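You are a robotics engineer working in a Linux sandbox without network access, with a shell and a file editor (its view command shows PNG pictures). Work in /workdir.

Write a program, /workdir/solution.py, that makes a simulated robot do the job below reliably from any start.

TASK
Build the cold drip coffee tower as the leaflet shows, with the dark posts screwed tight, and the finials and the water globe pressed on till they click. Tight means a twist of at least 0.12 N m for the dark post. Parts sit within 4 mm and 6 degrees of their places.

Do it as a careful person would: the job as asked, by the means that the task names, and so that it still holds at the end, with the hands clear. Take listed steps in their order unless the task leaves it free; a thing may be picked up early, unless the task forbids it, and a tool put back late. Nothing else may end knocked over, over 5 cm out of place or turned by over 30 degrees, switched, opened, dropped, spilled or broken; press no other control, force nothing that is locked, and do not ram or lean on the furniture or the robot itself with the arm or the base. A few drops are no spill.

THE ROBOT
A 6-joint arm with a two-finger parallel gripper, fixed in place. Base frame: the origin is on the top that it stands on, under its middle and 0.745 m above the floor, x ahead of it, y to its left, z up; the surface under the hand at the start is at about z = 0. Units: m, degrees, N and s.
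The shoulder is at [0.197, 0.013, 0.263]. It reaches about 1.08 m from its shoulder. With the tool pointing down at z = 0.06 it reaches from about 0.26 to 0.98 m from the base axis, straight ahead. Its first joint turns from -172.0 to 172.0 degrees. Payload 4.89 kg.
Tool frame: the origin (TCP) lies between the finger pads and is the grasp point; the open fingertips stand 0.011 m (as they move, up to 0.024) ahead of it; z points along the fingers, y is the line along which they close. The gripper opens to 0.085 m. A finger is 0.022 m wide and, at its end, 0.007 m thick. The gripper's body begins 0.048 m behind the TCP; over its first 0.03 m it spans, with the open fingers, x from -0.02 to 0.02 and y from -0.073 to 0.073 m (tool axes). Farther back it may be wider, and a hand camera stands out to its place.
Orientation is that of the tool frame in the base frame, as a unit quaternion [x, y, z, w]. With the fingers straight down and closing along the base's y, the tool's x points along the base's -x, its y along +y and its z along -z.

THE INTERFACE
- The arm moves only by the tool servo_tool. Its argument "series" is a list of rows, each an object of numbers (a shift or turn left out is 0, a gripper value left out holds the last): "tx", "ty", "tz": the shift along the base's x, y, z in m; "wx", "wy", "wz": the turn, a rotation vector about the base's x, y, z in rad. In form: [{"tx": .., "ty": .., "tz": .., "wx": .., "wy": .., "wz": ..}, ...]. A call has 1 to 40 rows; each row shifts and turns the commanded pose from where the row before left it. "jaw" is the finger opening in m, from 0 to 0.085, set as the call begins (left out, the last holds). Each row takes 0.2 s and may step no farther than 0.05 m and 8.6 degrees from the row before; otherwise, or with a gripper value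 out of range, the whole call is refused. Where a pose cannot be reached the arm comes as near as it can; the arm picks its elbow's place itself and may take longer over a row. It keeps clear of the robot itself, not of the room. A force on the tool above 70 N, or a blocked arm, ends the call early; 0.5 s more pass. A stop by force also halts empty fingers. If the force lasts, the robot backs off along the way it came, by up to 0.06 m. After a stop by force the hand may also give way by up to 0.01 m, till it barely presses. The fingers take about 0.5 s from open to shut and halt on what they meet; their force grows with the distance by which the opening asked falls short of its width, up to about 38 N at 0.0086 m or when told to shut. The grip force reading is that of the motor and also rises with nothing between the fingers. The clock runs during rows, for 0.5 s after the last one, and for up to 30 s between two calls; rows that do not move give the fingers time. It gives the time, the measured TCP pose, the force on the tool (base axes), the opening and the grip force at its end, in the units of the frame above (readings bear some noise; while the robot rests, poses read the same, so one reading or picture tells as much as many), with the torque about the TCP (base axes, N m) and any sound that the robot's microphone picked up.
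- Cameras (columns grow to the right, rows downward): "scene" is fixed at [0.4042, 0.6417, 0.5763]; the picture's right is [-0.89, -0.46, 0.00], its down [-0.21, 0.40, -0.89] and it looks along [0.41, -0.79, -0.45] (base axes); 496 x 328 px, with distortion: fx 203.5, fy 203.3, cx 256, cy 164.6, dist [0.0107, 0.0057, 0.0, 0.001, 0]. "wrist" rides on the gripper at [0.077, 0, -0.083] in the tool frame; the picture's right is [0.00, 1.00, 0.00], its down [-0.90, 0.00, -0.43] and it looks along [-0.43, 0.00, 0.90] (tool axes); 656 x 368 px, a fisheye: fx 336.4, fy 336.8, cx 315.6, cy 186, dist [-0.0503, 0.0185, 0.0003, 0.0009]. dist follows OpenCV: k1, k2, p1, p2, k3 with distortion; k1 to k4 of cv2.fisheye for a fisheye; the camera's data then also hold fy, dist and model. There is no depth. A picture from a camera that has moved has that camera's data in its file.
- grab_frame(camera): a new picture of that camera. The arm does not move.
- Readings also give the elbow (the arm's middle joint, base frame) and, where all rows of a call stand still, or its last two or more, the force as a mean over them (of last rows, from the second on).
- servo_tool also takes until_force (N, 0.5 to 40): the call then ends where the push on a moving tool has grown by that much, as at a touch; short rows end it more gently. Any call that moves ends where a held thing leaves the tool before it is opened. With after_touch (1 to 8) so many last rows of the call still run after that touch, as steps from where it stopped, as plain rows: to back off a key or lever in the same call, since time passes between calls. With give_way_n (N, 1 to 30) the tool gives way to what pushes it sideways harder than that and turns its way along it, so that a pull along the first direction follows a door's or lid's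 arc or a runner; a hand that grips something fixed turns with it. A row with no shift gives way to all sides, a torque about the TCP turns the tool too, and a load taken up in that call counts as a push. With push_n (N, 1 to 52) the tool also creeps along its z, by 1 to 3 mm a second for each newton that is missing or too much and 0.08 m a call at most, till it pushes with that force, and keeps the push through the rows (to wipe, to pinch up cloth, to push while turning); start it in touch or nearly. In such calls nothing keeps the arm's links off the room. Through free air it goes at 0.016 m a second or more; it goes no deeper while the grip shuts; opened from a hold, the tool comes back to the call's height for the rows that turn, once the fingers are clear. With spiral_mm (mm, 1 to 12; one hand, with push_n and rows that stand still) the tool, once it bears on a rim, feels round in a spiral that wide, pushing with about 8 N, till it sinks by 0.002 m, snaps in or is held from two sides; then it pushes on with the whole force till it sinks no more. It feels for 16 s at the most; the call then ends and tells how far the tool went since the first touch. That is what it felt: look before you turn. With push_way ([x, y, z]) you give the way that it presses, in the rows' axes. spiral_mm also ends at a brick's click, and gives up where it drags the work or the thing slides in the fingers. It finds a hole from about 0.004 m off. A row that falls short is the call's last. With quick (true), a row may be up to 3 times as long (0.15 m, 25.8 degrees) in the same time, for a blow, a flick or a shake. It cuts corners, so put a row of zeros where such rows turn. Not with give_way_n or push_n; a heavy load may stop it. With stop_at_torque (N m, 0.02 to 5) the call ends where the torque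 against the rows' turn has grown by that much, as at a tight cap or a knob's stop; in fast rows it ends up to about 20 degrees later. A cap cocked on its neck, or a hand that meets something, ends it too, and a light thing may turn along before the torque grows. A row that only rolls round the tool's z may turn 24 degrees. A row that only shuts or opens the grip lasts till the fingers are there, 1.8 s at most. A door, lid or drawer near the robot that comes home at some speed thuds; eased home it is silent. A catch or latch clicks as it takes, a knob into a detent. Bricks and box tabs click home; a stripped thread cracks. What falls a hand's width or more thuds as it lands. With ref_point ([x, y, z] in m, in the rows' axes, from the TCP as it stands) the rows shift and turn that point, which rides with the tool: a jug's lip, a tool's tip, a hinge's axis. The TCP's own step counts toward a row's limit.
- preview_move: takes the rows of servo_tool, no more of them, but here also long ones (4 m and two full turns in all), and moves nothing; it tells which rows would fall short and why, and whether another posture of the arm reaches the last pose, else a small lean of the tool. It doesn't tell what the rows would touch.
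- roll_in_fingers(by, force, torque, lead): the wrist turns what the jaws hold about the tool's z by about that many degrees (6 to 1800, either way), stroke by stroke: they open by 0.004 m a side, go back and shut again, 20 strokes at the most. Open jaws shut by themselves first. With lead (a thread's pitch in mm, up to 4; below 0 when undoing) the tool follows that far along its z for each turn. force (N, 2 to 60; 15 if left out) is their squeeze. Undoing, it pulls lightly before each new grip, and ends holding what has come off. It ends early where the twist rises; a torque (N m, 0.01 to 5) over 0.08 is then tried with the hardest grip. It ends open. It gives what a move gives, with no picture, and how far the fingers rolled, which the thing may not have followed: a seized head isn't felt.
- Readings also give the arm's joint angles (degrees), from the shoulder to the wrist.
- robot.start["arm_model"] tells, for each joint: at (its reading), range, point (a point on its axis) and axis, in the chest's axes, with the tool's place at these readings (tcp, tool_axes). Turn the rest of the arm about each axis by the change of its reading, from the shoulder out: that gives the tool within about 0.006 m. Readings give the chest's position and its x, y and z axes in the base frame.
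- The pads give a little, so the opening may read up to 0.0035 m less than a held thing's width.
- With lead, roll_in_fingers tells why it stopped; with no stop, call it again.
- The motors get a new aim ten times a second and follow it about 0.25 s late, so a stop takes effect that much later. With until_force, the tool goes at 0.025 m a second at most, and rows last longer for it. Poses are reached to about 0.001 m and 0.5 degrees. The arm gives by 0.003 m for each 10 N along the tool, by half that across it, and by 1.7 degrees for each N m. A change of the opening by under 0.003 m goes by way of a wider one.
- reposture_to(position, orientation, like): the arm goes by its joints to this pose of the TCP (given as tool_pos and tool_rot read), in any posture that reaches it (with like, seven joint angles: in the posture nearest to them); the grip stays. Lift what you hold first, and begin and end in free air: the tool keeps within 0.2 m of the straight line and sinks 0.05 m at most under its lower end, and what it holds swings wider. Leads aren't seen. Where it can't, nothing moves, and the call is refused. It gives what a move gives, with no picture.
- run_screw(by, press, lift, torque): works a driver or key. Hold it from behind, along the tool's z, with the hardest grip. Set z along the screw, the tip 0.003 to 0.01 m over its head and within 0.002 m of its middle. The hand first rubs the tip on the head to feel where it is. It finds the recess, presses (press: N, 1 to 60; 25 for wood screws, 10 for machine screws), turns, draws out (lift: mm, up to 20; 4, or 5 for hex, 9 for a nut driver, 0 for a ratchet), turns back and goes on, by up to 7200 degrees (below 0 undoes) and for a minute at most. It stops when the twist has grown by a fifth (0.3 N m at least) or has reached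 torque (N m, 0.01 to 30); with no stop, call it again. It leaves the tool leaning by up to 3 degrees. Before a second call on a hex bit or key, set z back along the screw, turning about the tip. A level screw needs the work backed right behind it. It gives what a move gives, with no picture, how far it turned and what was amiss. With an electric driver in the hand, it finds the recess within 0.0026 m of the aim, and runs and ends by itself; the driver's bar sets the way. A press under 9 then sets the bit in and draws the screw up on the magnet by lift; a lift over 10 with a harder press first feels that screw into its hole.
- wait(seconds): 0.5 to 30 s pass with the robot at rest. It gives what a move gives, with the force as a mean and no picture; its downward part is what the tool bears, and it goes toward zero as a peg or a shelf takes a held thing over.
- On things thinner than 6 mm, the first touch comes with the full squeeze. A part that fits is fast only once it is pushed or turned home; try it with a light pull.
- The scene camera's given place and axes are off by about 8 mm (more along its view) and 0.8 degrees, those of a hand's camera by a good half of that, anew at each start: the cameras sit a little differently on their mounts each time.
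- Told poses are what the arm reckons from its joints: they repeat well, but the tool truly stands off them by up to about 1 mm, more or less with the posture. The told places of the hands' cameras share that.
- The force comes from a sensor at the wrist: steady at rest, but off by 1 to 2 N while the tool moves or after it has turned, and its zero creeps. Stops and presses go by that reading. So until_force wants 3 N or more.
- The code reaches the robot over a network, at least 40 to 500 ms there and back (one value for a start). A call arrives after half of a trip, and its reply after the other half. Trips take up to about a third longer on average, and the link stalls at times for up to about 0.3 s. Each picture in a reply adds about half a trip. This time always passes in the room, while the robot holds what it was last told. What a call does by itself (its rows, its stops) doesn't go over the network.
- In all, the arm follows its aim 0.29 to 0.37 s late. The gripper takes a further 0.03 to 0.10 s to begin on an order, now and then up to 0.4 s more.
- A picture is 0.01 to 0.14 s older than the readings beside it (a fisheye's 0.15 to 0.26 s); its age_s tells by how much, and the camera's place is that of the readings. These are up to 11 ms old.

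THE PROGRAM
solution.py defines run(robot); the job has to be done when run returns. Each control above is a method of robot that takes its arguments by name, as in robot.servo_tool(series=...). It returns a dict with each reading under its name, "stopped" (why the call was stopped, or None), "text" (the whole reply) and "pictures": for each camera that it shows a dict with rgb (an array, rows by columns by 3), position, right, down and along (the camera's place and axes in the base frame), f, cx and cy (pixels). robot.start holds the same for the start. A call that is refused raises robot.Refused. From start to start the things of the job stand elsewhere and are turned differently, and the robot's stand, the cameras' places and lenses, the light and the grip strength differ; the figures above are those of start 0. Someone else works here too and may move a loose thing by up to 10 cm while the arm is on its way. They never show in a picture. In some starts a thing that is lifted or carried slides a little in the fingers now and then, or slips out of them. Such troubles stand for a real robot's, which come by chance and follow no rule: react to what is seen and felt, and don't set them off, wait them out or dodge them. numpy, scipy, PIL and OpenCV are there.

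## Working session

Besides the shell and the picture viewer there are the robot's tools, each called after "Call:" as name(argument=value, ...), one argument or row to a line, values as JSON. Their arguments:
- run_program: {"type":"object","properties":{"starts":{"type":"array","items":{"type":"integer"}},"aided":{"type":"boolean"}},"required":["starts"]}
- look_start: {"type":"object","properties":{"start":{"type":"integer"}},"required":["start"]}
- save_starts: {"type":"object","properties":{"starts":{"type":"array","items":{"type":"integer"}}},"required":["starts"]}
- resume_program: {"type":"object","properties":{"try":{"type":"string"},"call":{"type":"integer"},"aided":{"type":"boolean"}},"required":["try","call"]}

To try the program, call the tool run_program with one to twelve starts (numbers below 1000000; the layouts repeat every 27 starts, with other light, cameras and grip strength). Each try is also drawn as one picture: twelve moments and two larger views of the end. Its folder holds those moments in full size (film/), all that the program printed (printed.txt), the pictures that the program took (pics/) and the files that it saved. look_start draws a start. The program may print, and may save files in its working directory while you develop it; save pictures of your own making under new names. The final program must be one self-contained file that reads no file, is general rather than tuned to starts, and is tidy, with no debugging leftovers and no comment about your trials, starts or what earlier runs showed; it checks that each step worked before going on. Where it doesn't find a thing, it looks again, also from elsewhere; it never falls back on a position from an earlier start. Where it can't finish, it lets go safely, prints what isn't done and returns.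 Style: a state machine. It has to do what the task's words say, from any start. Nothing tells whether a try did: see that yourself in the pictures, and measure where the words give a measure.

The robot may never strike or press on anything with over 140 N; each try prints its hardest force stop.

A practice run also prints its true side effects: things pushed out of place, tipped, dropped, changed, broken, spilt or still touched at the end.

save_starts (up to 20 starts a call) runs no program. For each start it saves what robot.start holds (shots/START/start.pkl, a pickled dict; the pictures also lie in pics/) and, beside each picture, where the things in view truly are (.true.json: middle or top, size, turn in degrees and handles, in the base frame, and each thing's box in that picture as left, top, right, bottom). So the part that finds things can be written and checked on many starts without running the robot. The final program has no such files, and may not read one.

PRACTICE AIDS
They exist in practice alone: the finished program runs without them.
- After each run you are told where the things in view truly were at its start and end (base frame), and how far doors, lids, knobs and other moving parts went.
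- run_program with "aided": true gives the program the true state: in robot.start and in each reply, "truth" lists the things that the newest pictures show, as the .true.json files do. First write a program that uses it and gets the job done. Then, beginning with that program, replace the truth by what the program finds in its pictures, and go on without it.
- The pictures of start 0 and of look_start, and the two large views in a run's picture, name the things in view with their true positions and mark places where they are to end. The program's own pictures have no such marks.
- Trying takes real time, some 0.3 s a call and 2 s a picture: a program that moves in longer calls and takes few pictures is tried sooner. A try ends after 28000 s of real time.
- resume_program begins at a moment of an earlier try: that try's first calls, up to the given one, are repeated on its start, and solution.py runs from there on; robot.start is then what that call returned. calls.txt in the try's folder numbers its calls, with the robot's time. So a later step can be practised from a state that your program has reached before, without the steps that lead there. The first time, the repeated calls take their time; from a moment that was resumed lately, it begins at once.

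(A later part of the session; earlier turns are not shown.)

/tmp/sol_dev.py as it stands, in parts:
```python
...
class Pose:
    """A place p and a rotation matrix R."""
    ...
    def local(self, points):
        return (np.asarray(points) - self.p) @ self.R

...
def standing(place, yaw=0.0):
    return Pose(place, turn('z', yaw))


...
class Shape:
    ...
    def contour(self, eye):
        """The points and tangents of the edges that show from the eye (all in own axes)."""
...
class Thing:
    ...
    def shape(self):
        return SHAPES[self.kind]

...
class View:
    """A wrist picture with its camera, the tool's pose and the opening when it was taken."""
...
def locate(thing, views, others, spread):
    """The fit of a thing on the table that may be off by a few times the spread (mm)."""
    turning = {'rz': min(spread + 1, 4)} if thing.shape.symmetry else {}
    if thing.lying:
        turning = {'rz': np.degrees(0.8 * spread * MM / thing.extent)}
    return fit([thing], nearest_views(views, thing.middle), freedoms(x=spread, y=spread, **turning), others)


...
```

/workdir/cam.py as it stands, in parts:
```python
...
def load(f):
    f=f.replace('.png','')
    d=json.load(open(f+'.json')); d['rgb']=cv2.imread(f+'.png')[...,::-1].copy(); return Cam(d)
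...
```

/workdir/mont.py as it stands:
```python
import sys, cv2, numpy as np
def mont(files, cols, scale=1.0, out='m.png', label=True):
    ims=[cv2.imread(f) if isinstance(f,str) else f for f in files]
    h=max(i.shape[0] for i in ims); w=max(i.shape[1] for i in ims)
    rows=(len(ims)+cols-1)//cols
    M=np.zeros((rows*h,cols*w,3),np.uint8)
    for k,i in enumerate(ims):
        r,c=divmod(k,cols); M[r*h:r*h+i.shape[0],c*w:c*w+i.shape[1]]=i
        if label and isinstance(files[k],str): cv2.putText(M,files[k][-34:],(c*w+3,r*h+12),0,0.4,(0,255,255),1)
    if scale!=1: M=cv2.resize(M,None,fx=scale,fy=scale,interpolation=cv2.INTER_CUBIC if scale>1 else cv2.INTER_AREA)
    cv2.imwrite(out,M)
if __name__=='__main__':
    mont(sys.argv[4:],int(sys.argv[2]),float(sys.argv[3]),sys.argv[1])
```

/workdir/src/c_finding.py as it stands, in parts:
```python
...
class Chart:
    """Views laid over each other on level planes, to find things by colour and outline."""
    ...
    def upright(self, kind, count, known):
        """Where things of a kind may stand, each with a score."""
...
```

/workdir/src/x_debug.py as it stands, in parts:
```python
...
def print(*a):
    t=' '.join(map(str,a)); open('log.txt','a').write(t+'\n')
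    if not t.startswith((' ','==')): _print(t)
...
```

Call:
run_program(
  starts=[160,161,162,163,164,165,166,167,168,169,170,171],
)

```text
start 160: the program ran to its end; ended at 1248 s after 581 calls; force stops 0; side effects: none; picture: runs/037_start160/film.png
truly, at the start (base frame, m): tower base middle [0.642, -0.214, 0.018], turned -136.0 degrees; pale post middle [0.768, -0.451, 0.082], turned 116.0 degrees; pale post middle [0.742, -0.397, 0.082], turned 116.0 degrees; pale post middle [0.716, -0.343, 0.082], turned 116.0 degrees; coffee carafe middle [0.558, -0.056, 0.041], turned -110.0 degrees; wide ring plate middle [0.862, -0.257, 0.005], turned -46.0 degrees; grounds glass middle [0.705, 0.014, 0.035], turned -168.0 degrees; ceramic filter middle [0.718, -0.096, 0.025], turned 132.0 degrees; drip dish middle [0.466, 0.002, 0.009], turned 62.0 degrees; valve plate middle [1.017, -0.322, 0.005], turned 48.0 degrees; drip valve middle [0.596, 0.035, 0.026], turned -38.0 degrees; globe lid middle [0.55, 0.163, 0.016], turned 56.0 degrees; dark post middle [0.822, -0.425, 0.079], turned 116.0 degrees; brass finial middle [0.51, 0.266, 0.013], turned 55.0 degrees; dark post middle [0.796, -0.371, 0.079], turned 116.0 degrees; brass finial middle [0.66, -0.034, 0.013], turned 44.0 degrees
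truly, at the end (base frame, m): tower base middle [0.641, -0.213, 0.018], turned -137.0 degrees; pale post middle [0.684, -0.259, 0.188], turned 110.0 degrees; pale post middle [0.659, -0.151, 0.188], turned 60.0 degrees; pale post middle [0.579, -0.227, 0.188], turned 150.0 degrees; coffee carafe middle [0.641, -0.212, 0.065], turned -137.0 degrees; wide ring plate middle [0.652, -0.224, 0.121], turned -136.0 degrees; grounds glass middle [0.641, -0.212, 0.153], turned 166.0 degrees; ceramic filter middle [0.642, -0.212, 0.155], turned -154.0 degrees; drip dish middle [0.642, -0.211, 0.19], turned 45.0 degrees; valve plate middle [0.625, -0.216, 0.235], turned 103.0 degrees; drip valve middle [0.64, -0.212, 0.236], turned -76.0 degrees; globe lid middle [0.64, -0.212, 0.338], turned 19.0 degrees; brass finial middle [0.659, -0.151, 0.253], turned -3.0 degrees; dark post middle [0.579, -0.227, 0.083], turned 101.0 degrees; brass finial middle [0.579, -0.227, 0.253], turned 29.0 degrees; dark post middle [0.659, -0.151, 0.083], turned 114.0 degrees
GRASP: the fingers did not close on the valve plate as they should
The tower is built.

start 161: the program ran to its end; ended at 1217 s after 515 calls; force stops 0; side effects: none; picture: runs/037_start161/film.png
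truly, at the start (base frame, m): tower base middle [0.675, -0.173, 0.018], turned 135.0 degrees; pale post middle [0.82, -0.497, 0.082], turned 135.0 degrees; pale post middle [0.778, -0.454, 0.082], turned 135.0 degrees; pale post middle [0.735, -0.411, 0.082], turned 135.0 degrees; coffee carafe middle [0.488, -0.068, 0.041], turned -162.0 degrees; wide ring plate middle [0.874, -0.236, 0.005], turned -45.0 degrees; grounds glass middle [0.58, -0.028, 0.035], turned -133.0 degrees; ceramic filter middle [0.701, 0.01, 0.025], turned -156.0 degrees; drip dish middle [0.517, 0.048, 0.009], turned -54.0 degrees; valve plate middle [1.005, -0.354, 0.005], turned -91.0 degrees; drip valve middle [0.908, -0.133, 0.026], turned 83.0 degrees; globe lid middle [0.452, 0.119, 0.016], turned -42.0 degrees; dark post middle [0.862, -0.454, 0.079], turned 135.0 degrees; brass finial middle [0.634, 0.093, 0.013], turned -125.0 degrees; dark post middle [0.82, -0.412, 0.079], turned 135.0 degrees; brass finial middle [0.407, 0.016, 0.013], turned -2.0 degrees
truly, at the end (base frame, m): tower base middle [0.675, -0.173, 0.018], turned 135.0 degrees; pale post middle [0.737, -0.19, 0.188], turned 159.0 degrees; pale post middle [0.629, -0.219, 0.188], turned -142.0 degrees; pale post middle [0.658, -0.112, 0.188], turned 99.0 degrees; coffee carafe middle [0.674, -0.174, 0.065], turned -147.0 degrees; wide ring plate middle [0.67, -0.158, 0.121], turned 15.0 degrees; grounds glass middle [0.674, -0.174, 0.153], turned -136.0 degrees; ceramic filter middle [0.674, -0.175, 0.155], turned -172.0 degrees; drip dish middle [0.673, -0.175, 0.19], turned 1.0 degrees; valve plate middle [0.663, -0.185, 0.235], turned 135.0 degrees; globe lid middle [0.672, -0.173, 0.338], turned -67.0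 degrees; dark post middle [0.737, -0.19, 0.083], turned 89.0 degrees; brass finial middle [0.629, -0.218, 0.253], turned -134.0 degrees; dark post middle [0.629, -0.218, 0.083], turned 99.0 degrees; brass finial middle [0.658, -0.112, 0.253], turned -5.0 degrees; dark post middle [0.659, -0.111, 0.083], turned 109.0 degrees
The tower is built.

start 162: the program ran to its end; ended at 1120 s after 529 calls; force stops 1, the hardest at 70 N; side effects: none; picture: runs/037_start162/film.png
truly, at the start (base frame, m): tower base middle [0.637, -0.17, 0.018], turned 131.0 degrees; pale post middle [0.784, -0.477, 0.082], turned 132.0 degrees; pale post middle [0.744, -0.433, 0.082], turned 132.0 degrees; pale post middle [0.704, -0.388, 0.082], turned 132.0 degrees; coffee carafe middle [0.469, -0.108, 0.041], turned 132.0 degrees; wide ring plate middle [0.853, -0.229, 0.005], turned -147.0 degrees; grounds glass middle [0.482, 0.256, 0.035], turned 124.0 degrees; ceramic filter middle [0.606, 0.015, 0.025], turned -88.0 degrees; drip dish middle [0.505, 0.025, 0.009], turned 139.0 degrees; valve plate middle [1.033, -0.357, 0.005], turned 57.0 degrees; drip valve middle [0.9, -0.423, 0.026], turned -46.0 degrees; globe lid middle [0.481, 0.133, 0.016], turned 115.0 degrees; dark post middle [0.829, -0.437, 0.079], turned 132.0 degrees; brass finial middle [0.61, 0.096, 0.013], turned 144.0 degrees; dark post middle [0.788, -0.392, 0.079], turned 132.0 degrees; brass finial middle [0.704, 0.063, 0.013], turned -138.0 degrees
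truly, at the end (base frame, m): tower base middle [0.636, -0.17, 0.018], turned 129.0 degrees; pale post middle [0.696, -0.192, 0.188], turned 151.0 degrees; pale post middle [0.587, -0.21, 0.188], turned -149.0 degrees; pale post middle [0.626, -0.107, 0.188], turned 92.0 degrees; coffee carafe middle [0.637, -0.17, 0.065], turned 141.0 degrees; wide ring plate middle [0.651, -0.175, 0.121], turned -111.0 degrees; grounds glass middle [0.637, -0.169, 0.153], turned 93.0 degrees; ceramic filter middle [0.637, -0.169, 0.155], turned -110.0 degrees; drip dish middle [0.637, -0.17, 0.19], turned 165.0 degrees; valve plate middle [0.634, -0.154, 0.235], turned 9.0 degrees; drip valve middle [0.636, -0.169, 0.236], turned -136.0 degrees; globe lid middle [0.637, -0.17, 0.338], turned 84.0 degrees; dark post middle [0.696, -0.192, 0.083], turned 95.0 degrees; brass finial middle [0.626, -0.107, 0.253], turned 88.0 degrees; dark post middle [0.587, -0.21, 0.083], turned 109.0 degrees; brass finial middle [0.696, -0.192, 0.253], turned -156.0 degrees
CARRY: the dish is not in the fingers
The tower is built.

start 163: the program ran to its end; ended at 1120 s after 558 calls; force stops 0; side effects: none; picture: runs/037_start163/film.png
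truly, at the start (base frame, m): tower base middle [0.605, -0.103, 0.018], turned 135.0 degrees; pale post middle [0.724, -0.38, 0.082], turned 135.0 degrees; pale post middle [0.682, -0.337, 0.082], turned 135.0 degrees; pale post middle [0.64, -0.295, 0.082], turned 135.0 degrees; coffee carafe middle [0.449, -0.013, 0.041], turned -127.0 degrees; wide ring plate middle [0.814, -0.148, 0.005], turned -43.0 degrees; grounds glass middle [0.473, -0.165, 0.035], turned -46.0 degrees; ceramic filter middle [0.432, 0.329, 0.025], turned 109.0 degrees; drip dish middle [0.521, 0.234, 0.009], turned -43.0 degrees; valve plate middle [0.995, -0.265, 0.005], turned -45.0 degrees; drip valve middle [0.856, -0.278, 0.026], turned 81.0 degrees; globe lid middle [0.39, 0.243, 0.016], turned 118.0 degrees; dark post middle [0.767, -0.337, 0.079], turned 135.0 degrees; brass finial middle [0.571, 0.109, 0.013], turned -88.0 degrees; dark post middle [0.724, -0.295, 0.079], turned 135.0 degrees; brass finial middle [0.604, 0.065, 0.013], turned 58.0 degrees
truly, at the end (base frame, m): tower base middle [0.603, -0.102, 0.018], turned 134.0 degrees; pale post middle [0.557, -0.146, 0.188], turned -142.0 degrees; pale post middle [0.588, -0.04, 0.188], turned 99.0 degrees; coffee carafe middle [0.603, -0.102, 0.065], turned -123.0 degrees; wide ring plate middle [0.599, -0.087, 0.121], turned 14.0 degrees; grounds glass middle [0.604, -0.102, 0.153], turned -71.0 degrees; ceramic filter middle [0.603, -0.102, 0.155], turned 55.0 degrees; drip dish middle [0.604, -0.102, 0.19], turned -100.0 degrees; valve plate middle [0.619, -0.107, 0.235], turned -106.0 degrees; drip valve middle [0.603, -0.102, 0.236], turned -68.0 degrees; globe lid middle [0.604, -0.102, 0.338], turned 71.0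 degrees; brass finial middle [0.588, -0.04, 0.253], turned -64.0 degrees; dark post middle [0.557, -0.146, 0.083], turned 104.0 degrees; brass finial middle [0.557, -0.146, 0.253], turned -10.0 degrees; dark post middle [0.588, -0.04, 0.083], turned 125.0 degrees; brass finial middle [0.665, -0.119, 0.253], turned 159.0 degrees
CARRY: the valve is not in the fingers
The tower is built.

start 164: the program ran to its end; ended at 1248 s after 525 calls; force stops 0; side effects: none; picture: runs/037_start164/film.png
truly, at the start (base frame, m): tower base middle [0.684, -0.195, 0.018], turned -47.0 degrees; pale post middle [0.8, -0.503, 0.082], turned 130.0 degrees; pale post middle [0.761, -0.457, 0.082], turned 130.0 degrees; pale post middle [0.722, -0.411, 0.082], turned 130.0 degrees; coffee carafe middle [0.498, -0.137, 0.041], turned 137.0 degrees; wide ring plate middle [0.909, -0.161, 0.005], turned -39.0 degrees; grounds glass middle [0.602, -0.061, 0.035], turned 149.0 degrees; ceramic filter middle [0.441, 0.246, 0.025], turned 25.0 degrees; drip dish middle [0.491, -0.01, 0.009], turned -120.0 degrees; valve plate middle [0.985, -0.365, 0.005], turned 178.0 degrees; drip valve middle [0.689, 0.001, 0.026], turned -5.0 degrees; globe lid middle [0.41, 0.125, 0.016], turned -167.0 degrees; dark post middle [0.846, -0.464, 0.079], turned 130.0 degrees; brass finial middle [0.765, -0.01, 0.013], turned 15.0 degrees; dark post middle [0.807, -0.418, 0.079], turned 130.0 degrees; brass finial middle [0.569, 0.063, 0.013], turned 106.0 degrees
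truly, at the end (base frame, m): tower base middle [0.68, -0.192, 0.018], turned -50.0 degrees; pale post middle [0.619, -0.17, 0.188], turned 149.0 degrees; pale post middle [0.728, -0.151, 0.188], turned -151.0 degrees; coffee carafe middle [0.679, -0.192, 0.065], turned 147.0 degrees; wide ring plate middle [0.692, -0.182, 0.121], turned -50.0 degrees; grounds glass middle [0.678, -0.192, 0.153], turned 139.0 degrees; ceramic filter middle [0.678, -0.192, 0.155], turned -135.0 degrees; drip dish middle [0.678, -0.192, 0.19], turned -134.0 degrees; valve plate middle [0.681, -0.208, 0.235], turned -170.0 degrees; drip valve middle [0.678, -0.192, 0.236], turned -15.0 degrees; globe lid middle [0.678, -0.192, 0.338], turned 163.0 degrees; brass finial middle [0.69, -0.255, 0.253], turned 84.0 degrees; dark post middle [0.62, -0.17, 0.083], turned 101.0 degrees; brass finial middle [0.728, -0.151, 0.253], turned 94.0 degrees; dark post middle [0.729, -0.151, 0.083], turned 103.0 degrees; brass finial middle [0.619, -0.17, 0.253], turned 152.0 degrees
The tower is built.

start 165: the program ran to its end; ended at 1118 s after 534 calls; force stops 0; side effects: none; picture: runs/037_start165/film.png
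truly, at the start (base frame, m): tower base middle [0.687, -0.204, 0.018], turned 139.0 degrees; pale post middle [0.819, -0.509, 0.082], turned 124.0 degrees; pale post middle [0.785, -0.459, 0.082], turned 124.0 degrees; pale post middle [0.752, -0.409, 0.082], turned 124.0 degrees; coffee carafe middle [0.477, -0.092, 0.041], turned -50.0 degrees; wide ring plate middle [0.914, -0.176, 0.005], turned -45.0 degrees; grounds glass middle [0.72, 0.011, 0.035], turned -122.0 degrees; ceramic filter middle [0.619, -0.023, 0.025], turned 137.0 degrees; drip dish middle [0.493, 0.196, 0.009], turned -2.0 degrees; valve plate middle [0.996, -0.345, 0.005], turned 105.0 degrees; drip valve middle [0.621, 0.062, 0.026], turned -53.0 degrees; globe lid middle [0.419, 0.09, 0.016], turned 143.0 degrees; dark post middle [0.869, -0.475, 0.079], turned 124.0 degrees; brass finial middle [0.778, -0.023, 0.013], turned -170.0 degrees; dark post middle [0.835, -0.425, 0.079], turned 124.0 degrees; brass finial middle [0.576, -0.056, 0.013], turned 23.0 degrees
truly, at the end (base frame, m): tower base middle [0.685, -0.204, 0.018], turned 138.0 degrees; pale post middle [0.747, -0.218, 0.188], turned 173.0 degrees; pale post middle [0.642, -0.251, 0.188], turned -147.0 degrees; pale post middle [0.665, -0.143, 0.188], turned 93.0 degrees; coffee carafe middle [0.685, -0.204, 0.065], turned -31.0 degrees; wide ring plate middle [0.68, -0.189, 0.121], turned 18.0 degrees; grounds glass middle [0.685, -0.204, 0.153], turned -143.0 degrees; drip dish middle [0.684, -0.204, 0.19], turned -44.0 degrees; valve plate middle [0.679, -0.188, 0.235], turned 18.0 degrees; drip valve middle [0.684, -0.204, 0.236], turned -75.0 degrees; globe lid middle [0.683, -0.204, 0.338], turned 121.0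 degrees; dark post middle [0.748, -0.217, 0.083], turned 87.0 degrees; brass finial middle [0.747, -0.218, 0.253], turned 168.0 degrees; dark post middle [0.642, -0.251, 0.083], turned 109.0 degrees; brass finial middle [0.665, -0.143, 0.253], turned 31.0 degrees; dark post middle [0.665, -0.143, 0.083], turned 108.0 degrees
The tower is built.

start 166: the program ran to its end; ended at 1452 s after 579 calls; force stops 0; side effects: none; picture: runs/037_start166/film.png
truly, at the start (base frame, m): tower base middle [0.64, -0.196, 0.018], turned 120.0 degrees; pale post middle [0.801, -0.418, 0.082], turned 132.0 degrees; pale post middle [0.761, -0.374, 0.082], turned 132.0 degrees; pale post middle [0.721, -0.329, 0.082], turned 132.0 degrees; coffee carafe middle [0.479, -0.116, 0.041], turned 134.0 degrees; wide ring plate middle [0.917, -0.236, 0.005], turned -42.0 degrees; grounds glass middle [0.322, 0.101, 0.035], turned -104.0 degrees; ceramic filter middle [0.444, 0.175, 0.025], turned 22.0 degrees; drip dish middle [0.556, -0.044, 0.009], turned -79.0 degrees; valve plate middle [0.999, -0.387, 0.005], turned -144.0 degrees; drip valve middle [0.745, -0.031, 0.026], turned -161.0 degrees; globe lid middle [0.494, 0.077, 0.016], turned -104.0 degrees; dark post middle [0.846, -0.378, 0.079], turned 132.0 degrees; brass finial middle [0.605, 0.07, 0.013], turned 167.0 degrees; dark post middle [0.806, -0.333, 0.079], turned 132.0 degrees; brass finial middle [0.62, 0.028, 0.013], turned 177.0 degrees
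truly, at the end (base frame, m): tower base middle [0.638, -0.195, 0.018], turned 118.0 degrees; pale post middle [0.64, -0.131, 0.188], turned 80.0 degrees; pale post middle [0.581, -0.225, 0.188], turned -180.0 degrees; coffee carafe middle [0.638, -0.195, 0.065], turned 132.0 degrees; wide ring plate middle [0.638, -0.179, 0.121], turned -2.0 degrees; grounds glass middle [0.636, -0.195, 0.153], turned -115.0 degrees; ceramic filter middle [0.636, -0.195, 0.155], turned -21.0 degrees; drip dish middle [0.636, -0.195, 0.19], turned -86.0 degrees; valve plate middle [0.65, -0.203, 0.235], turned -122.0 degrees; drip valve middle [0.636, -0.195, 0.236], turned -123.0 degrees; globe lid middle [0.636, -0.195, 0.338], turned -127.0 degrees; brass finial middle [0.64, -0.131, 0.253], turned -144.0 degrees; dark post middle [0.581, -0.225, 0.083], turned 97.0 degrees; brass finial middle [0.581, -0.225, 0.253], turned 146.0 degrees; dark post middle [0.64, -0.131, 0.083], turned 102.0 degrees; brass finial middle [0.691, -0.229, 0.253], turned -136.0 degrees
GRASP: the fingers did not close on the valve plate as they should
SET_DOWN: something is in the way of the valve plate
There is no room to put the valve plate where it was to go
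The tower is built.

start 167: the program ran to its end; ended at 1125 s after 536 calls; force stops 0; side effects: none; picture: runs/037_start167/film.png
truly, at the start (base frame, m): tower base middle [0.654, -0.187, 0.018], turned 131.0 degrees; pale post middle [0.763, -0.388, 0.082], turned 127.0 degrees; coffee carafe middle [0.517, -0.059, 0.041], turned 116.0 degrees; wide ring plate middle [0.865, -0.232, 0.005], turned -44.0 degrees; grounds glass middle [0.503, 0.105, 0.035], turned 131.0 degrees; ceramic filter middle [0.727, -0.056, 0.025], turned -59.0 degrees; drip dish middle [0.594, 0.144, 0.009], turned 53.0 degrees; valve plate middle [0.973, -0.361, 0.005], turned 132.0 degrees; drip valve middle [0.988, -0.21, 0.026], turned 86.0 degrees; globe lid middle [0.597, 0.023, 0.016], turned -4.0 degrees; dark post middle [0.883, -0.447, 0.079], turned 127.0 degrees; brass finial middle [0.318, 0.117, 0.013], turned -57.0 degrees; dark post middle [0.847, -0.4, 0.079], turned 127.0 degrees; brass finial middle [0.488, 0.17, 0.013], turned 141.0 degrees; dark post middle [0.811, -0.352, 0.079], turned 127.0 degrees; brass finial middle [0.475, 0.269, 0.013], turned -87.0 degrees
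truly, at the end (base frame, m): tower base middle [0.653, -0.186, 0.018], turned 131.0 degrees; pale post middle [0.604, -0.228, 0.188], turned -152.0 degrees; pale post middle [0.64, -0.124, 0.188], turned 89.0 degrees; coffee carafe middle [0.653, -0.185, 0.065], turned 58.0 degrees; wide ring plate middle [0.649, -0.17, 0.121], turned 11.0 degrees; grounds glass middle [0.652, -0.186, 0.153], turned 113.0 degrees; ceramic filter middle [0.651, -0.186, 0.155], turned -69.0 degrees; drip dish middle [0.651, -0.186, 0.19], turned 24.0 degrees; valve plate middle [0.649, -0.17, 0.235], turned 11.0 degrees; drip valve middle [0.652, -0.185, 0.236], turned -3.0 degrees; globe lid middle [0.652, -0.186, 0.338], turned -23.0 degrees; brass finial middle [0.713, -0.207, 0.253], turned 133.0 degrees; dark post middle [0.604, -0.228, 0.083], turned 105.0 degrees; brass finial middle [0.64, -0.124, 0.253], turned 111.0 degrees; dark post middle [0.64, -0.123, 0.083], turned 108.0 degrees; brass finial middle [0.604, -0.228, 0.253], turned 105.0 degrees
Not found: carafe
The tower is built.

start 168: the program ran to its end; ended at 2736 s after 1455 calls; force stops 0; side effects: none; picture: runs/037_start168/film.png
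truly, at the start (base frame, m): tower base middle [0.596, -0.202, 0.018], turned 48.0 degrees; pale post middle [0.75, -0.445, 0.082], turned 135.0 degrees; pale post middle [0.707, -0.403, 0.082], turned 135.0 degrees; pale post middle [0.665, -0.361, 0.082], turned 135.0 degrees; coffee carafe middle [0.409, -0.067, 0.041], turned 115.0 degrees; wide ring plate middle [0.853, -0.176, 0.005], turned 29.0 degrees; grounds glass middle [0.653, -0.036, 0.035], turned -47.0 degrees; ceramic filter middle [0.625, 0.068, 0.025], turned 73.0 degrees; drip dish middle [0.502, 0.038, 0.009], turned 165.0 degrees; valve plate middle [0.952, -0.338, 0.005], turned 59.0 degrees; drip valve middle [0.799, -0.314, 0.026], turned -132.0 degrees; globe lid middle [0.41, 0.212, 0.016], turned 149.0 degrees; dark post middle [0.792, -0.403, 0.079], turned 135.0 degrees; brass finial middle [0.472, 0.11, 0.013], turned 150.0 degrees; dark post middle [0.75, -0.361, 0.079], turned 135.0 degrees; brass finial middle [0.444, 0.139, 0.013], turned -145.0 degrees
truly, at the end (base frame, m): tower base middle [0.596, -0.202, 0.018], turned 50.0 degrees; pale post middle [0.585, -0.265, 0.188], turned 66.0 degrees; pale post middle [0.548, -0.16, 0.188], turned 133.0 degrees; pale post middle [0.657, -0.18, 0.188], turned -165.0 degrees; coffee carafe middle [0.596, -0.2, 0.065], turned 104.0 degrees; wide ring plate middle [0.584, -0.191, 0.121], turned 50.0 degrees; grounds glass middle [0.597, -0.201, 0.153], turned -58.0 degrees; ceramic filter middle [0.597, -0.201, 0.155], turned 53.0 degrees; drip dish middle [0.596, -0.201, 0.19], turned 144.0 degrees; valve plate middle [0.584, -0.191, 0.235], turned 50.0 degrees; drip valve middle [0.799, -0.314, 0.026], turned -132.0 degrees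; globe lid middle [0.41, 0.212, 0.016], turned 149.0 degrees; dark post middle [0.585, -0.264, 0.083], turned -121.0 degrees; brass finial middle [0.381, 0.077, 0.013], turned 139.0 degrees; dark post middle [0.547, -0.16, 0.083], turned 105.0 degrees; brass finial middle [0.548, -0.16, 0.253], turned -139.0 degrees
APPROACH: the finial is not seen as it was
APPROACH: the finial is not seen as it was
APPROACH: the finial is not seen as it was
APPROACH: the finial is not seen as it was
APPROACH: the finial is not seen as it was
APPROACH: the finial is not seen as it was
APPROACH: the finial is not seen as it was
APPROACH: the finial is not seen as it was
APPROACH: the finial is not seen as it was
APPROACH: the finial is not seen as it was
APPROACH: the finial is not seen as it was
APPROACH: the finial is not seen as it was
APPROACH: the finial is not seen as it was
APPROACH: the finial is not seen as it was
APPROACH: the finial is not seen as it was
APPROACH: the finial is not seen as it was
APPROACH: the finial is not seen as it was
APPROACH: the finial is not seen as it was
APPROACH: the finial is not seen as it was
APPROACH: the finial is not seen as it was
APPROACH: the finial is not seen as it was
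APPROACH: the finial is not seen as it was
APPROACH: the finial is not seen as it was
APPROACH: the finial is not seen as it was
APPROACH: the finial is not seen as it was
APPROACH: the finial is not seen as it was
APPROACH: the finial is not seen as it was
APPROACH: the finial is not seen as it was
APPROACH: the finial is not seen as it was
APPROACH: the finial is not seen as it was
Not done: finial, valve, globe, lid

start 169: the program ran to its end; ended at 1218 s after 481 calls; force stops 0; side effects: none; picture: runs/037_start169/film.png
truly, at the start (base frame, m): tower base middle [0.535, -0.101, 0.018], turned 130.0 degrees; pale post middle [0.691, -0.329, 0.082], turned 140.0 degrees; pale post middle [0.645, -0.29, 0.082], turned 140.0 degrees; pale post middle [0.599, -0.251, 0.082], turned 140.0 degrees; coffee carafe middle [0.389, 0.039, 0.041], turned -42.0 degrees; wide ring plate middle [0.773, -0.175, 0.005], turned 131.0 degrees; grounds glass middle [0.446, 0.323, 0.035], turned 8.0 degrees; ceramic filter middle [0.537, 0.233, 0.025], turned 173.0 degrees; drip dish middle [0.5, 0.116, 0.009], turned -131.0 degrees; valve plate middle [0.873, -0.364, 0.005], turned -29.0 degrees; drip valve middle [0.577, 0.134, 0.026], turned -138.0 degrees; globe lid middle [0.382, 0.254, 0.016], turned -103.0 degrees; dark post middle [0.729, -0.283, 0.079], turned 140.0 degrees; brass finial middle [0.462, 0.166, 0.013], turned 46.0 degrees; dark post middle [0.684, -0.244, 0.079], turned 140.0 degrees; brass finial middle [0.681, 0.114, 0.013], turned -179.0 degrees
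truly, at the end (base frame, m): tower base middle [0.532, -0.101, 0.018], turned 128.0 degrees; pale post middle [0.591, -0.125, 0.188], turned 159.0 degrees; pale post middle [0.481, -0.141, 0.188], turned -143.0 degrees; pale post middle [0.522, -0.038, 0.188], turned 88.0 degrees; coffee carafe middle [0.532, -0.101, 0.065], turned -103.0 degrees; wide ring plate middle [0.518, -0.112, 0.121], turned 128.0 degrees; grounds glass middle [0.53, -0.101, 0.153], turned -43.0 degrees; ceramic filter middle [0.53, -0.1, 0.155], turned 132.0 degrees; drip dish middle [0.53, -0.1, 0.19], turned -138.0 degrees; valve plate middle [0.528, -0.085, 0.235], turned 8.0 degrees; drip valve middle [0.53, -0.101, 0.236], turned 141.0 degrees; globe lid middle [0.53, -0.1, 0.338], turned -154.0 degrees; dark post middle [0.591, -0.125, 0.083], turned 85.0 degrees; brass finial middle [0.522, -0.038, 0.253], turned 25.0 degrees; dark post middle [0.482, -0.141, 0.083], turned 90.0 degrees; brass finial middle [0.481, -0.141, 0.253], turned 134.0 degrees
The tower is built.

start 170: the program ran to its end; ended at 1104 s after 530 calls; force stops 0; side effects: none; picture: runs/037_start170/film.png
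truly, at the start (base frame, m): tower base middle [0.665, -0.163, 0.018], turned -135.0 degrees; pale post middle [0.825, -0.433, 0.082], turned 145.0 degrees; pale post middle [0.776, -0.399, 0.082], turned 145.0 degrees; pale post middle [0.727, -0.364, 0.082], turned 145.0 degrees; coffee carafe middle [0.301, -0.156, 0.041], turned -38.0 degrees; wide ring plate middle [0.874, -0.215, 0.005], turned -53.0 degrees; grounds glass middle [0.455, 0.166, 0.035], turned -160.0 degrees; ceramic filter middle [0.723, -0.038, 0.025], turned -41.0 degrees; drip dish middle [0.573, 0.101, 0.009], turned 161.0 degrees; valve plate middle [1.031, -0.328, 0.005], turned 122.0 degrees; drip valve middle [0.623, -0.309, 0.026], turned 28.0 degrees; globe lid middle [0.525, -0.074, 0.016], turned 149.0 degrees; dark post middle [0.86, -0.384, 0.079], turned 145.0 degrees; brass finial middle [0.777, 0.003, 0.013], turned 160.0 degrees; dark post middle [0.811, -0.35, 0.079], turned 145.0 degrees; brass finial middle [0.443, -0.123, 0.013], turned -20.0 degrees
truly, at the end (base frame, m): tower base middle [0.664, -0.163, 0.018], turned -135.0 degrees; pale post middle [0.602, -0.18, 0.188], turned -159.0 degrees; pale post middle [0.68, -0.101, 0.188], turned 75.0 degrees; coffee carafe middle [0.663, -0.163, 0.065], turned -33.0 degrees; wide ring plate middle [0.667, -0.147, 0.121], turned -15.0 degrees; grounds glass middle [0.662, -0.163, 0.153], turned -179.0 degrees; ceramic filter middle [0.662, -0.163, 0.155], turned 35.0 degrees; drip dish middle [0.662, -0.163, 0.19], turned 139.0 degrees; valve plate middle [0.647, -0.167, 0.235], turned 105.0 degrees; drip valve middle [0.662, -0.163, 0.236], turned -7.0 degrees; globe lid middle [0.662, -0.163, 0.338], turned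 154.0 degrees; brass finial middle [0.709, -0.208, 0.253], turned 155.0 degrees; dark post middle [0.602, -0.18, 0.083], turned 100.0 degrees; brass finial middle [0.602, -0.18, 0.253], turned -13.0 degrees; dark post middle [0.68, -0.101, 0.083], turned 110.0 degrees; brass finial middle [0.68, -0.101, 0.253], turned -2.0 degrees
APPROACH: the valve plate is not seen as it was
The tower is built.

start 171: the program ran to its end; ended at 1243 s after 501 calls; force stops 0; side effects: none; picture: runs/037_start171/film.png
truly, at the start (base frame, m): tower base middle [0.69, -0.171, 0.018], turned 133.0 degrees; pale post middle [0.771, -0.474, 0.082], turned 134.0 degrees; pale post middle [0.729, -0.431, 0.082], turned 134.0 degrees; pale post middle [0.687, -0.389, 0.082], turned 134.0 degrees; coffee carafe middle [0.518, -0.081, 0.041], turned 84.0 degrees; wide ring plate middle [0.882, -0.233, 0.005], turned -40.0 degrees; grounds glass middle [0.448, 0.258, 0.035], turned -176.0 degrees; ceramic filter middle [0.605, 0.037, 0.025], turned -117.0 degrees; drip dish middle [0.572, 0.126, 0.009], turned 62.0 degrees; valve plate middle [1.001, -0.362, 0.005], turned -141.0 degrees; drip valve middle [0.98, -0.187, 0.026], turned -6.0 degrees; globe lid middle [0.479, 0.077, 0.016], turned -57.0 degrees; dark post middle [0.814, -0.432, 0.079], turned 134.0 degrees; brass finial middle [0.641, -0.031, 0.013], turned 179.0 degrees; dark post middle [0.772, -0.389, 0.079], turned 134.0 degrees; brass finial middle [0.465, 0.005, 0.013], turned -172.0 degrees
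truly, at the end (base frame, m): tower base middle [0.69, -0.171, 0.018], turned 133.0 degrees; pale post middle [0.751, -0.189, 0.188], turned 157.0 degrees; pale post middle [0.643, -0.214, 0.188], turned -143.0 degrees; pale post middle [0.675, -0.108, 0.188], turned 97.0 degrees; coffee carafe middle [0.689, -0.17, 0.065], turned 97.0 degrees; wide ring plate middle [0.686, -0.155, 0.121], turned 13.0 degrees; grounds glass middle [0.689, -0.17, 0.153], turned -171.0 degrees; ceramic filter middle [0.689, -0.17, 0.155], turned -134.0 degrees; drip dish middle [0.689, -0.169, 0.19], turned 36.0 degrees; valve plate middle [0.686, -0.154, 0.235], turned 13.0 degrees; drip valve middle [0.689, -0.169, 0.236], turned -110.0 degrees; globe lid middle [0.689, -0.169, 0.338], turned -74.0 degrees; dark post middle [0.751, -0.19, 0.083], turned -110.0 degrees; brass finial middle [0.643, -0.214, 0.253], turned 164.0 degrees; dark post middle [0.643, -0.215, 0.083], turned 97.0 degrees; brass finial middle [0.675, -0.108, 0.253], turned 176.0 degrees
The tower is built.
```

```bash
cd /workdir; ls runs/037_start168 runs/037_start168/pics | head -30; ls runs/037_start168/pics | wc -l; grep -n grab runs/037_start168/calls.txt | sed -n 55,100p | tr '\n' ';'; cat runs/037_start168/pics/$(ls runs/037_start168/pics | grep json | sed -n 20p); grep -v -E "servo_tool$|wait$|grab_frame$" runs/037_start162/calls.txt | head -20
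```

```text
runs/037_start168:
calls.txt
film
film.png
pics
printed.txt
solution.py

runs/037_start168/pics:
000_scene.json
000_scene.png
000_wrist.json
000_wrist.png
005_wrist.json
005_wrist.png
008_wrist.json
008_wrist.png
012_wrist.json
012_wrist.png
015_wrist.json
015_wrist.png
019_wrist.json
019_wrist.png
023_wrist.json
023_wrist.png
026_wrist.json
026_wrist.png
030_wrist.json
030_wrist.png
034_wrist.json
726
306:306 773.4 s grab_frame;311:311 780.7 s grab_frame;316:316 787.8 s grab_frame;325:325 800.2 s grab_frame;331:331 810.0 s grab_frame;336:336 816.5 s grab_frame;342:342 825.9 s grab_frame;350:350 837.9 s grab_frame;356:356 848.1 s grab_frame;361:361 854.6 s grab_frame;366:366 863.3 s grab_frame;377:377 878.3 s grab_frame;383:383 887.1 s grab_frame;388:388 893.6 s grab_frame;393:393 901.5 s grab_frame;403:403 915.7 s grab_frame;409:409 924.1 s grab_frame;414:414 933.2 s grab_frame;417:417 936.2 s grab_frame;420:420 939.2 s grab_frame;423:423 942.2 s grab_frame;426:426 945.5 s grab_frame;430:430 956.5 s grab_frame;433:433 960.7 s grab_frame;437:437 968.4 s grab_frame;440:440 972.5 s grab_frame;445:445 987.1 s grab_frame;450:450 997.0 s grab_frame;453:453 999.9 s grab_frame;456:456 1002.9 s grab_frame;459:459 1005.9 s grab_frame;462:462 1008.9 s grab_frame;466:466 1019.0 s grab_frame;469:469 1023.1 s grab_frame;473:473 1030.9 s grab_frame;476:476 1034.9 s grab_frame;481:481 1049.6 s grab_frame;486:486 1059.3 s grab_frame;489:489 1062.3 s grab_frame;492:492 1065.3 s grab_frame;495:495 1068.3 s grab_frame;498:498 1071.3 s grab_frame;502:502 1081.6 s grab_frame;505:505 1085.8 s grab_frame;509:509 1093.5 s grab_frame;512:512 1097.5 s grab_frame;{"position": [0.6023, -0.1276, 0.2722], "right": [0.6898, 0.7239, -0.0034], "down": [0.659, -0.6261, 0.4169], "along": [0.2996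, -0.2898, -0.909], "f": 336.4, "cx": 315.6, "cy": 186.0, "fy": 336.8, "dist": [-0.0503, 0.0185, 0.0003, 0.0009], "model": "fisheye", "age_s": 0.197}51 154.8 s roll_in_fingers
52 199.3 s roll_in_fingers
74 296.3 s roll_in_fingers
75 343.4 s roll_in_fingers
97 439.9 s roll_in_fingers
98 485.5 s roll_in_fingers
```

```bash
cd /workdir; cat > t61.py <<'E'
from PIL import Image, ImageDraw
import sys
d=sys.argv[1]; ns=sys.argv[2:]
W=Image.new('RGB',(656*2,368*((len(ns)+1)//2)))
for i,n in enumerate(ns):
    im=Image.open(f'{d}/pics/{int(n):03d}_wrist.png').convert('RGB'); ImageDraw.Draw(im).text((4,4),n,fill=(255,255,0)); W.paste(im,(656*(i%2),368*(i//2)))
W.save('pics/m1.png')
E
python t61.py runs/037_start168 409 445 481 440 && cat dev.py && cat snap.py
```

```text
Traceback (most recent call last):
  File "/workdir/t61.py", line 6, in <module>
    im=Image.open(f'{d}/pics/{int(n):03d}_wrist.png').convert('RGB'); ImageDraw.Draw(im).text((4,4),n,fill=(255,255,0)); W.paste(im,(656*(i%2),368*(i//2)))
       ~~~~~~~~~~^^^^^^^^^^^^^^^^^^^^^^^^^^^^^^^^^^^^
FileNotFoundError: [Errno 2] No such file or directory: 'runs/037_start168/pics/409_wrist.png'
```

```bash
cd /workdir; ls runs/037_start168/pics | grep png | sed -n 72,100p | tr '\n' ' '; python t61.py runs/037_start168 410 446 482 441; cat dev.py; cat snap.py
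```

```text
1177_wrist.png 1182_wrist.png 1187_wrist.png 1190_wrist.png 1193_wrist.png 1196_wrist.png 1199_wrist.png 1203_wrist.png 1206_wrist.png 1210_wrist.png 1213_wrist.png 1218_wrist.png 1223_wrist.png 1226_wrist.png 1229_wrist.png 1232_wrist.png 1235_wrist.png 1239_wrist.png 1243_wrist.png 1247_wrist.png 1250_wrist.png 1255_wrist.png 1260_wrist.png 1263_wrist.png 1266_wrist.png 1269_wrist.png 126_wrist.png 1272_wrist.png 1276_wrist.png import glob,pickle,json,sys,time
src=''.join(open(f).read() for f in sorted(glob.glob('/workdir/src/[a-w]_*.py')))
open('/tmp/sol_dev.py','w').write(src); sys.path.insert(0,'/tmp')
from sol_dev import *
from mont import mont
NAMES={'tower base':'base','coffee carafe':'carafe','wide ring plate':'ring plate','grounds glass':'glass','ceramic filter':'filter','drip dish':'dish','drip valve':'valve','globe lid':'lid','brass finial':'finial','water globe':'globe'}
def true_pose(t):
    k=NAMES.get(t['name'],t['name']); p=np.array([*t['centre'][:2],t['foot_top_z'][0]]); yaw=t['yaw']+90
    if 'plate' in k: p=p-polar(yaw,0.016)
    return k,standing(p,yaw)
def loadv(f,corr=Pose()):
    d=pickle.load(open(f,'rb')); v=View(d.get('pic',d),d['last']['width'] if 'last' in d else 0.085,corr); v.truth=d.get('truth'); return v
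SURV=sorted(glob.glob('runs/012_*')+glob.glob('runs/017_*'),key=lambda d:int(d.split('start')[1]))
def survey(d,corr=Pose()): return [loadv(f'{d}/{n}{i}.pkl',corr) for n in('sv','cal') for i in range(5)]
def truths(views):
    s={}
    for v in views:
        for t in v.truth or []: s[(t['name'],tuple(t['centre']))]=true_pose(t)
    return list(s.values())
def crop(view,items,size=None,zoom=5,others=(),mask=False,centre=None):
    px=[view.project(view.outline(t,list(others))[0]) for t in items]
    a=np.vstack(px) if centre is None else None
    if centre is None:
        if not len(a): return np.zeros((10,10,3),np.uint8)
        centre=(a.max(0)+a.min(0))/2; size=size or int(np.ptp(a,axis=0).max()+16)
    o=np.round(np.array(centre)-size/2).astype(int); zoom=zoom if zoom<50 else zoom/size
    rgb=view.rgb[...,::-1].copy()
    if mask: rgb[view.free==0]=rgb[view.free==0]//2+np.array([60,0,0],np.uint8)
    M=np.array([[zoom,0,-o[0]*zoom],[0,zoom,-o[1]*zoom]],float); im=cv2.warpAffine(rgb,M,(int(size*zoom),)*2,flags=cv2.INTER_CUBIC)
    for q in px:
        for u in q: cv2.circle(im,tuple(np.round((u-o)*zoom*8).astype(int)),8,(0,255,0),-1,cv2.LINE_AA,3)
    return im
def cal(d): return Pose(*pickle.load(open('/workdir/cals.pkl','rb'))[d])
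from dev import *
import sol_dev
def undump(o):
    if isinstance(o,list): return [undump(a) for a in o]
    if isinstance(o,dict) and o.get('#')=='img': return cv2.imdecode(o['png'],0)/1000
    if isinstance(o,dict) and '#' in o:
        c=getattr(sol_dev,o['#']); r=c.__new__(c); r.__dict__.update({k:undump(v) for k,v in o.items() if k!='#'}); return r
    return o
class J: pass
def snap(f):
    name,d,m,a,calls,n=pickle.load(open(glob.glob(f)[0],'rb')); j=J(); j.__dict__.update({k:undump(v) for k,v in d.items()}); j.mount=undump(m); j.aim=undump(a); j.n=n
    j.world.others=[j.world.clutter if t.kind=='clutter' else t for t in j.world.others]
    j.world.__dict__.setdefault('snags',[]); j.world.__dict__.setdefault('nudges',[]); j.world.leaflet.__init__(j.world.leaflet.pose); j.world.others[:1]=[j.world.leaflet]
    return j
def show(p):
    l,roll,ok=posture(p.p[None],p.R[None])
    span=np.linalg.norm(l[0,15]-SHOULDER); ok=ok.round(3)
    return '%s yaw %.0f tilt %.0f roll %.0f span %.3f %s'%(p.p.round(3),p.yaw,np.degrees(np.arctan2(-p.R[2,0],-p.R[2,2])),roll[0],span,ok[0])
def relink(j):
    j.world.unsure=[next((t for t in j.world.loose if t.kind==u.kind and np.allclose(t.pose.p,u.pose.p)),u) for u in j.world.unsure]; return jTraceback (most recent call last):
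  File "/workdir/t61.py", line 6, in <module>
    im=Image.open(f'{d}/pics/{int(n):03d}_wrist.png').convert('RGB'); ImageDraw.Draw(im).text((4,4),n,fill=(255,255,0)); W.paste(im,(656*(i%2),368*(i//2)))
       ~~~~~~~~~~^^^^^^^^^^^^^^^^^^^^^^^^^^^^^^^^^^^^
    fp = builtins.open(filename, "rb")
FileNotFoundError: [Errno 2] No such file or directory: 'runs/037_start168/pics/410_wrist.png'
```

```bash
cd /workdir; ls runs/037_start168/pics | grep wrist.png | sed 's/_.*//' | sort -n | sed -n 66,100p | tr '\n' ' '; echo; grep grab runs/037_start168/calls.txt | cut -d' ' -f1 | sed -n 65,99p | tr '\n' ' '
```

```text
401 412 419 424 429 439 445 451 454 457 460 463 467 470 474 477 483 488 491 494 497 500 504 507 511 514 520 525 528 531 534 537 541 544 548 
366 377 383 388 393 403 409 414 417 420 423 426 430 433 437 440 445 450 453 456 459 462 466 469 473 476 481 486 489 492 495 498 502 505 509 
```

```bash
cd /workdir; python t61.py runs/037_start168 445 483 520 477 && python -c "
from PIL import Image
im=Image.open('pics/m1.png'); print(im.size)"
```

```text
(1312, 736)
```

View /workdir/pics/m1.png

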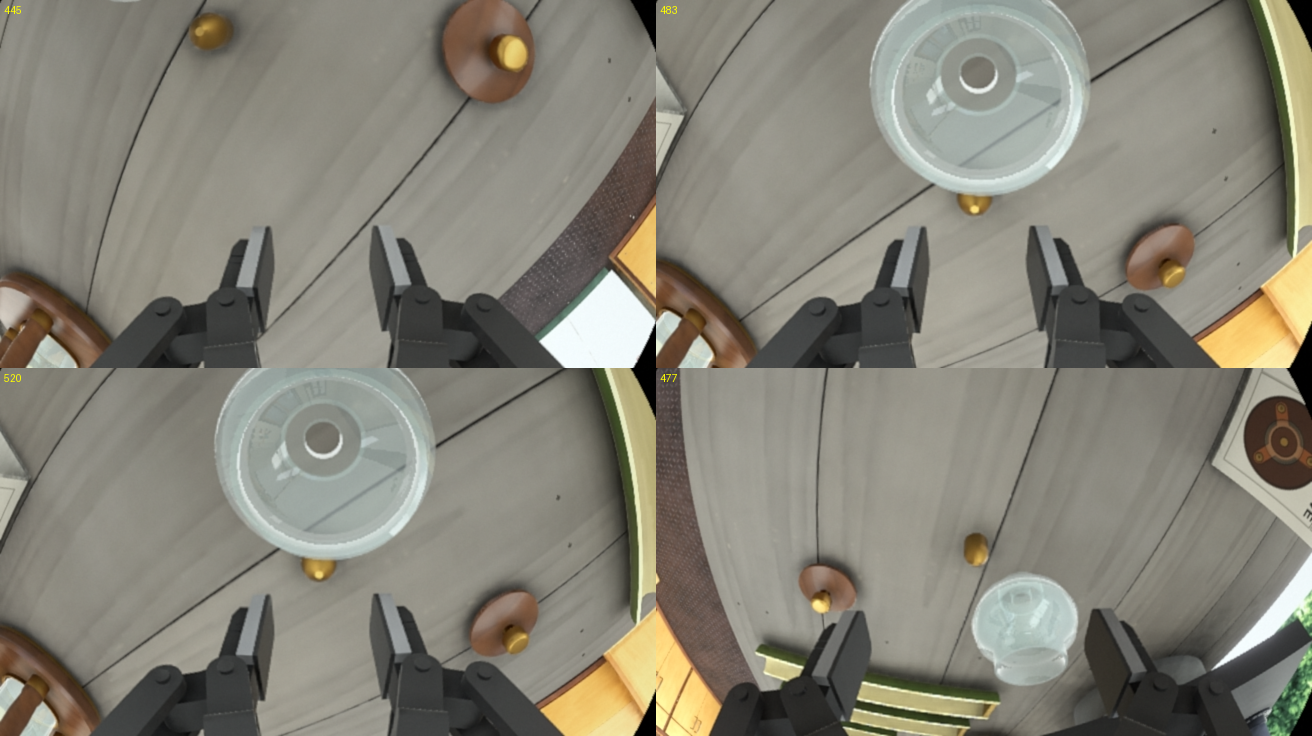

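```bash
cd /workdir; cat > t62.py <<'E'
from dev import *
from PIL import Image
def pic(d,n,w=0.0395,corr=Pose()):
    p=json.load(open(f'{d}/pics/{n:03d}_wrist.json')); p['rgb']=np.array(Image.open(f'{d}/pics/{n:03d}_wrist.png').convert('RGB')); return View(p,w,corr)
if __name__=='__main__':
    d='runs/037_start168'
    V=[pic(d,n,0.085) for n in (451,454,457,460,463,467,470,474,477)]
    g=max(Chart(V).upright('globe',1,[]),key=lambda t:t.score); print(g.pose.p,g.score)
    f=Thing('finial',standing((0.381,0.077,0)))
    f.pose=locate(f,V,[g],4).motion@f.pose; print(f.pose.p)
    for n in (483,520):
        v=pic(d,n); print(v.tool.p,v.tool.yaw)
        for o in ([g],[]):
            r=locate(f,[v],o,2.5); print(n,len(o),r.score,r.points,len(f.shape.contour(f.pose.local(v.camera.p))[0]))
E
python t62.py; cat runs/037_start162/calls.txt | awk '{if(p!=""&&$2-p>9)print; p=$2}' | head -30; ls runs/037_start162; ls runs/037_start166/pics | grep wrist.png | sed 's/_.*//' | sort -n | sed -n 10,40p | tr '\n' ' '
```

```text
[0.32253016 0.06808757 0.        ] 0.9945555590049743
[0.38095398 0.07539801 0.        ]
[0.38072451 0.07864044 0.07656518] 9.84617035420223
483 1 0.0 0 54
483 0 0.19265508899545297 55 54
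[0.38185749 0.07845291 0.07684508] 10.018833438401373
520 1 0.0 0 54
520 0 0.211276592851523 55 54
32 62.0 s servo_tool
51 154.8 s roll_in_fingers
52 199.3 s roll_in_fingers
74 296.3 s roll_in_fingers
75 343.4 s roll_in_fingers
97 439.9 s roll_in_fingers
98 485.5 s roll_in_fingers
calls.txt
film
film.png
pics
printed.txt
solution.py
036 040 046 052 059 071 076 081 087 099 104 110 115 128 133 138 144 154 161 166 171 180 186 191 199 202 205 208 212 217 222 
```

```bash
cd /workdir; grep grab runs/037_start166/calls.txt | sed -n 10,30p | cut -d' ' -f1,2 | tr '\n' ';'; echo; ls runs/037_start166/pics | grep wrist.png | sed 's/_.*//' | sort -n | sed -n 10,32p | tr '\n' ' '; for n in $(ls runs/037_start166/pics | grep wrist.json | sed 's/_.*//' | sort -n | sed -n 11,75p); do python -c "
import json;d=json.load(open('runs/037_start166/pics/${n}_wrist.json'));print('$n',[round(x,2) for x in d['position']],end='; ')"; done
```

```text
31 55.6;35 83.7;40 93.5;45 103.1;54 226.2;58 234.1;63 244.1;68 254.1;77 376.8;82 387.1;87 396.9;92 406.6;102 528.9;107 538.6;112 547.7;117 557.3;127 574.2;133 585.9;138 594.6;143 604.7;151 620.4;
036 040 046 052 059 071 076 081 087 099 104 110 115 128 133 138 144 154 161 166 171 180 186 040 [0.61, -0.27, 0.27]; 046 [0.69, -0.29, 0.27]; 052 [0.69, -0.29, 0.19]; 059 [0.57, -0.09, 0.23]; 071 [0.58, -0.09, 0.27]; 076 [0.73, -0.33, 0.27]; 081 [0.73, -0.33, 0.19]; 087 [0.52, -0.17, 0.23]; 099 [0.53, -0.17, 0.27]; 104 [0.77, -0.4, 0.27]; 110 [0.77, -0.4, 0.19]; 115 [0.63, -0.19, 0.23]; 128 [0.63, -0.18, 0.27]; 133 [0.41, -0.08, 0.21]; 138 [0.41, -0.08, 0.16]; 144 [0.57, -0.15, 0.21]; 154 [0.57, -0.15, 0.24]; 161 [0.88, -0.18, 0.15]; 166 [0.89, -0.18, 0.1]; 171 [0.58, -0.16, 0.27]; 180 [0.58, -0.16, 0.27]; 186 [0.99, -0.37, 0.17]; 191 [0.99, -0.37, 0.12];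 199 [0.42, 0.22, 0.46]; 202 [0.52, 0.11, 0.47]; 205 [0.63, 0.01, 0.47]; 208 [0.74, -0.1, 0.46]; 212 [0.84, -0.2, 0.46]; 217 [1.03, -0.36, 0.19]; 222 [1.03, -0.36, 0.14]; 229 [0.86, -0.17, 0.16]; 238 [0.42, 0.22, 0.46]; 241 [0.52, 0.11, 0.46]; 245 [0.63, 0.01, 0.46]; 248 [0.74, -0.1, 0.46]; 251 [0.84, -0.2, 0.46]; 256 [0.9, -0.14, 0.16]; 263 [0.9, -0.14, 0.19]; 270 [0.83, -0.16, 0.15]; 275 [0.83, -0.16, 0.1]; 280 [0.82, -0.24, 0.12]; 289 [0.82, -0.24, 0.15]; 296 [0.26, 0.12, 0.21]; 301 [0.26, 0.12, 0.16]; 306 [0.58, -0.16, 0.31]; 315 [0.58, -0.16, 0.33]; 320 [0.37, 0.16, 0.19]; 325 [0.37, 0.16, 0.14]; 330 [0.57, -0.15, 0.35]; 341 [0.57, -0.15, 0.33]; 346 [0.48, -0.02, 0.16]; 351 [0.48, -0.02, 0.11]; 356 [0.57, -0.15, 0.32]; 367 [0.57, -0.15, 0.34]; 371 [0.7, -0.32, 0.27]; 376 [0.7, -0.32, 0.2]; 381 [0.64, -0.05, 0.35]; 389 [0.64, -0.05, 0.38]; 395 [0.65, -0.3, 0.27]; 400 [0.65, -0.3, 0.2]; 406 [0.51, -0.26, 0.35]; 414 [0.51, -0.26, 0.38]; 419 [0.74, -0.37, 0.27]; 425 [0.74, -0.37, 0.2]; 430 [0.63, -0.19, 0.35]; 
```

```bash
cd /workdir; python t61.py runs/037_start166 186 191 217 222 229 256 && echo ok
```

```text
ok
```

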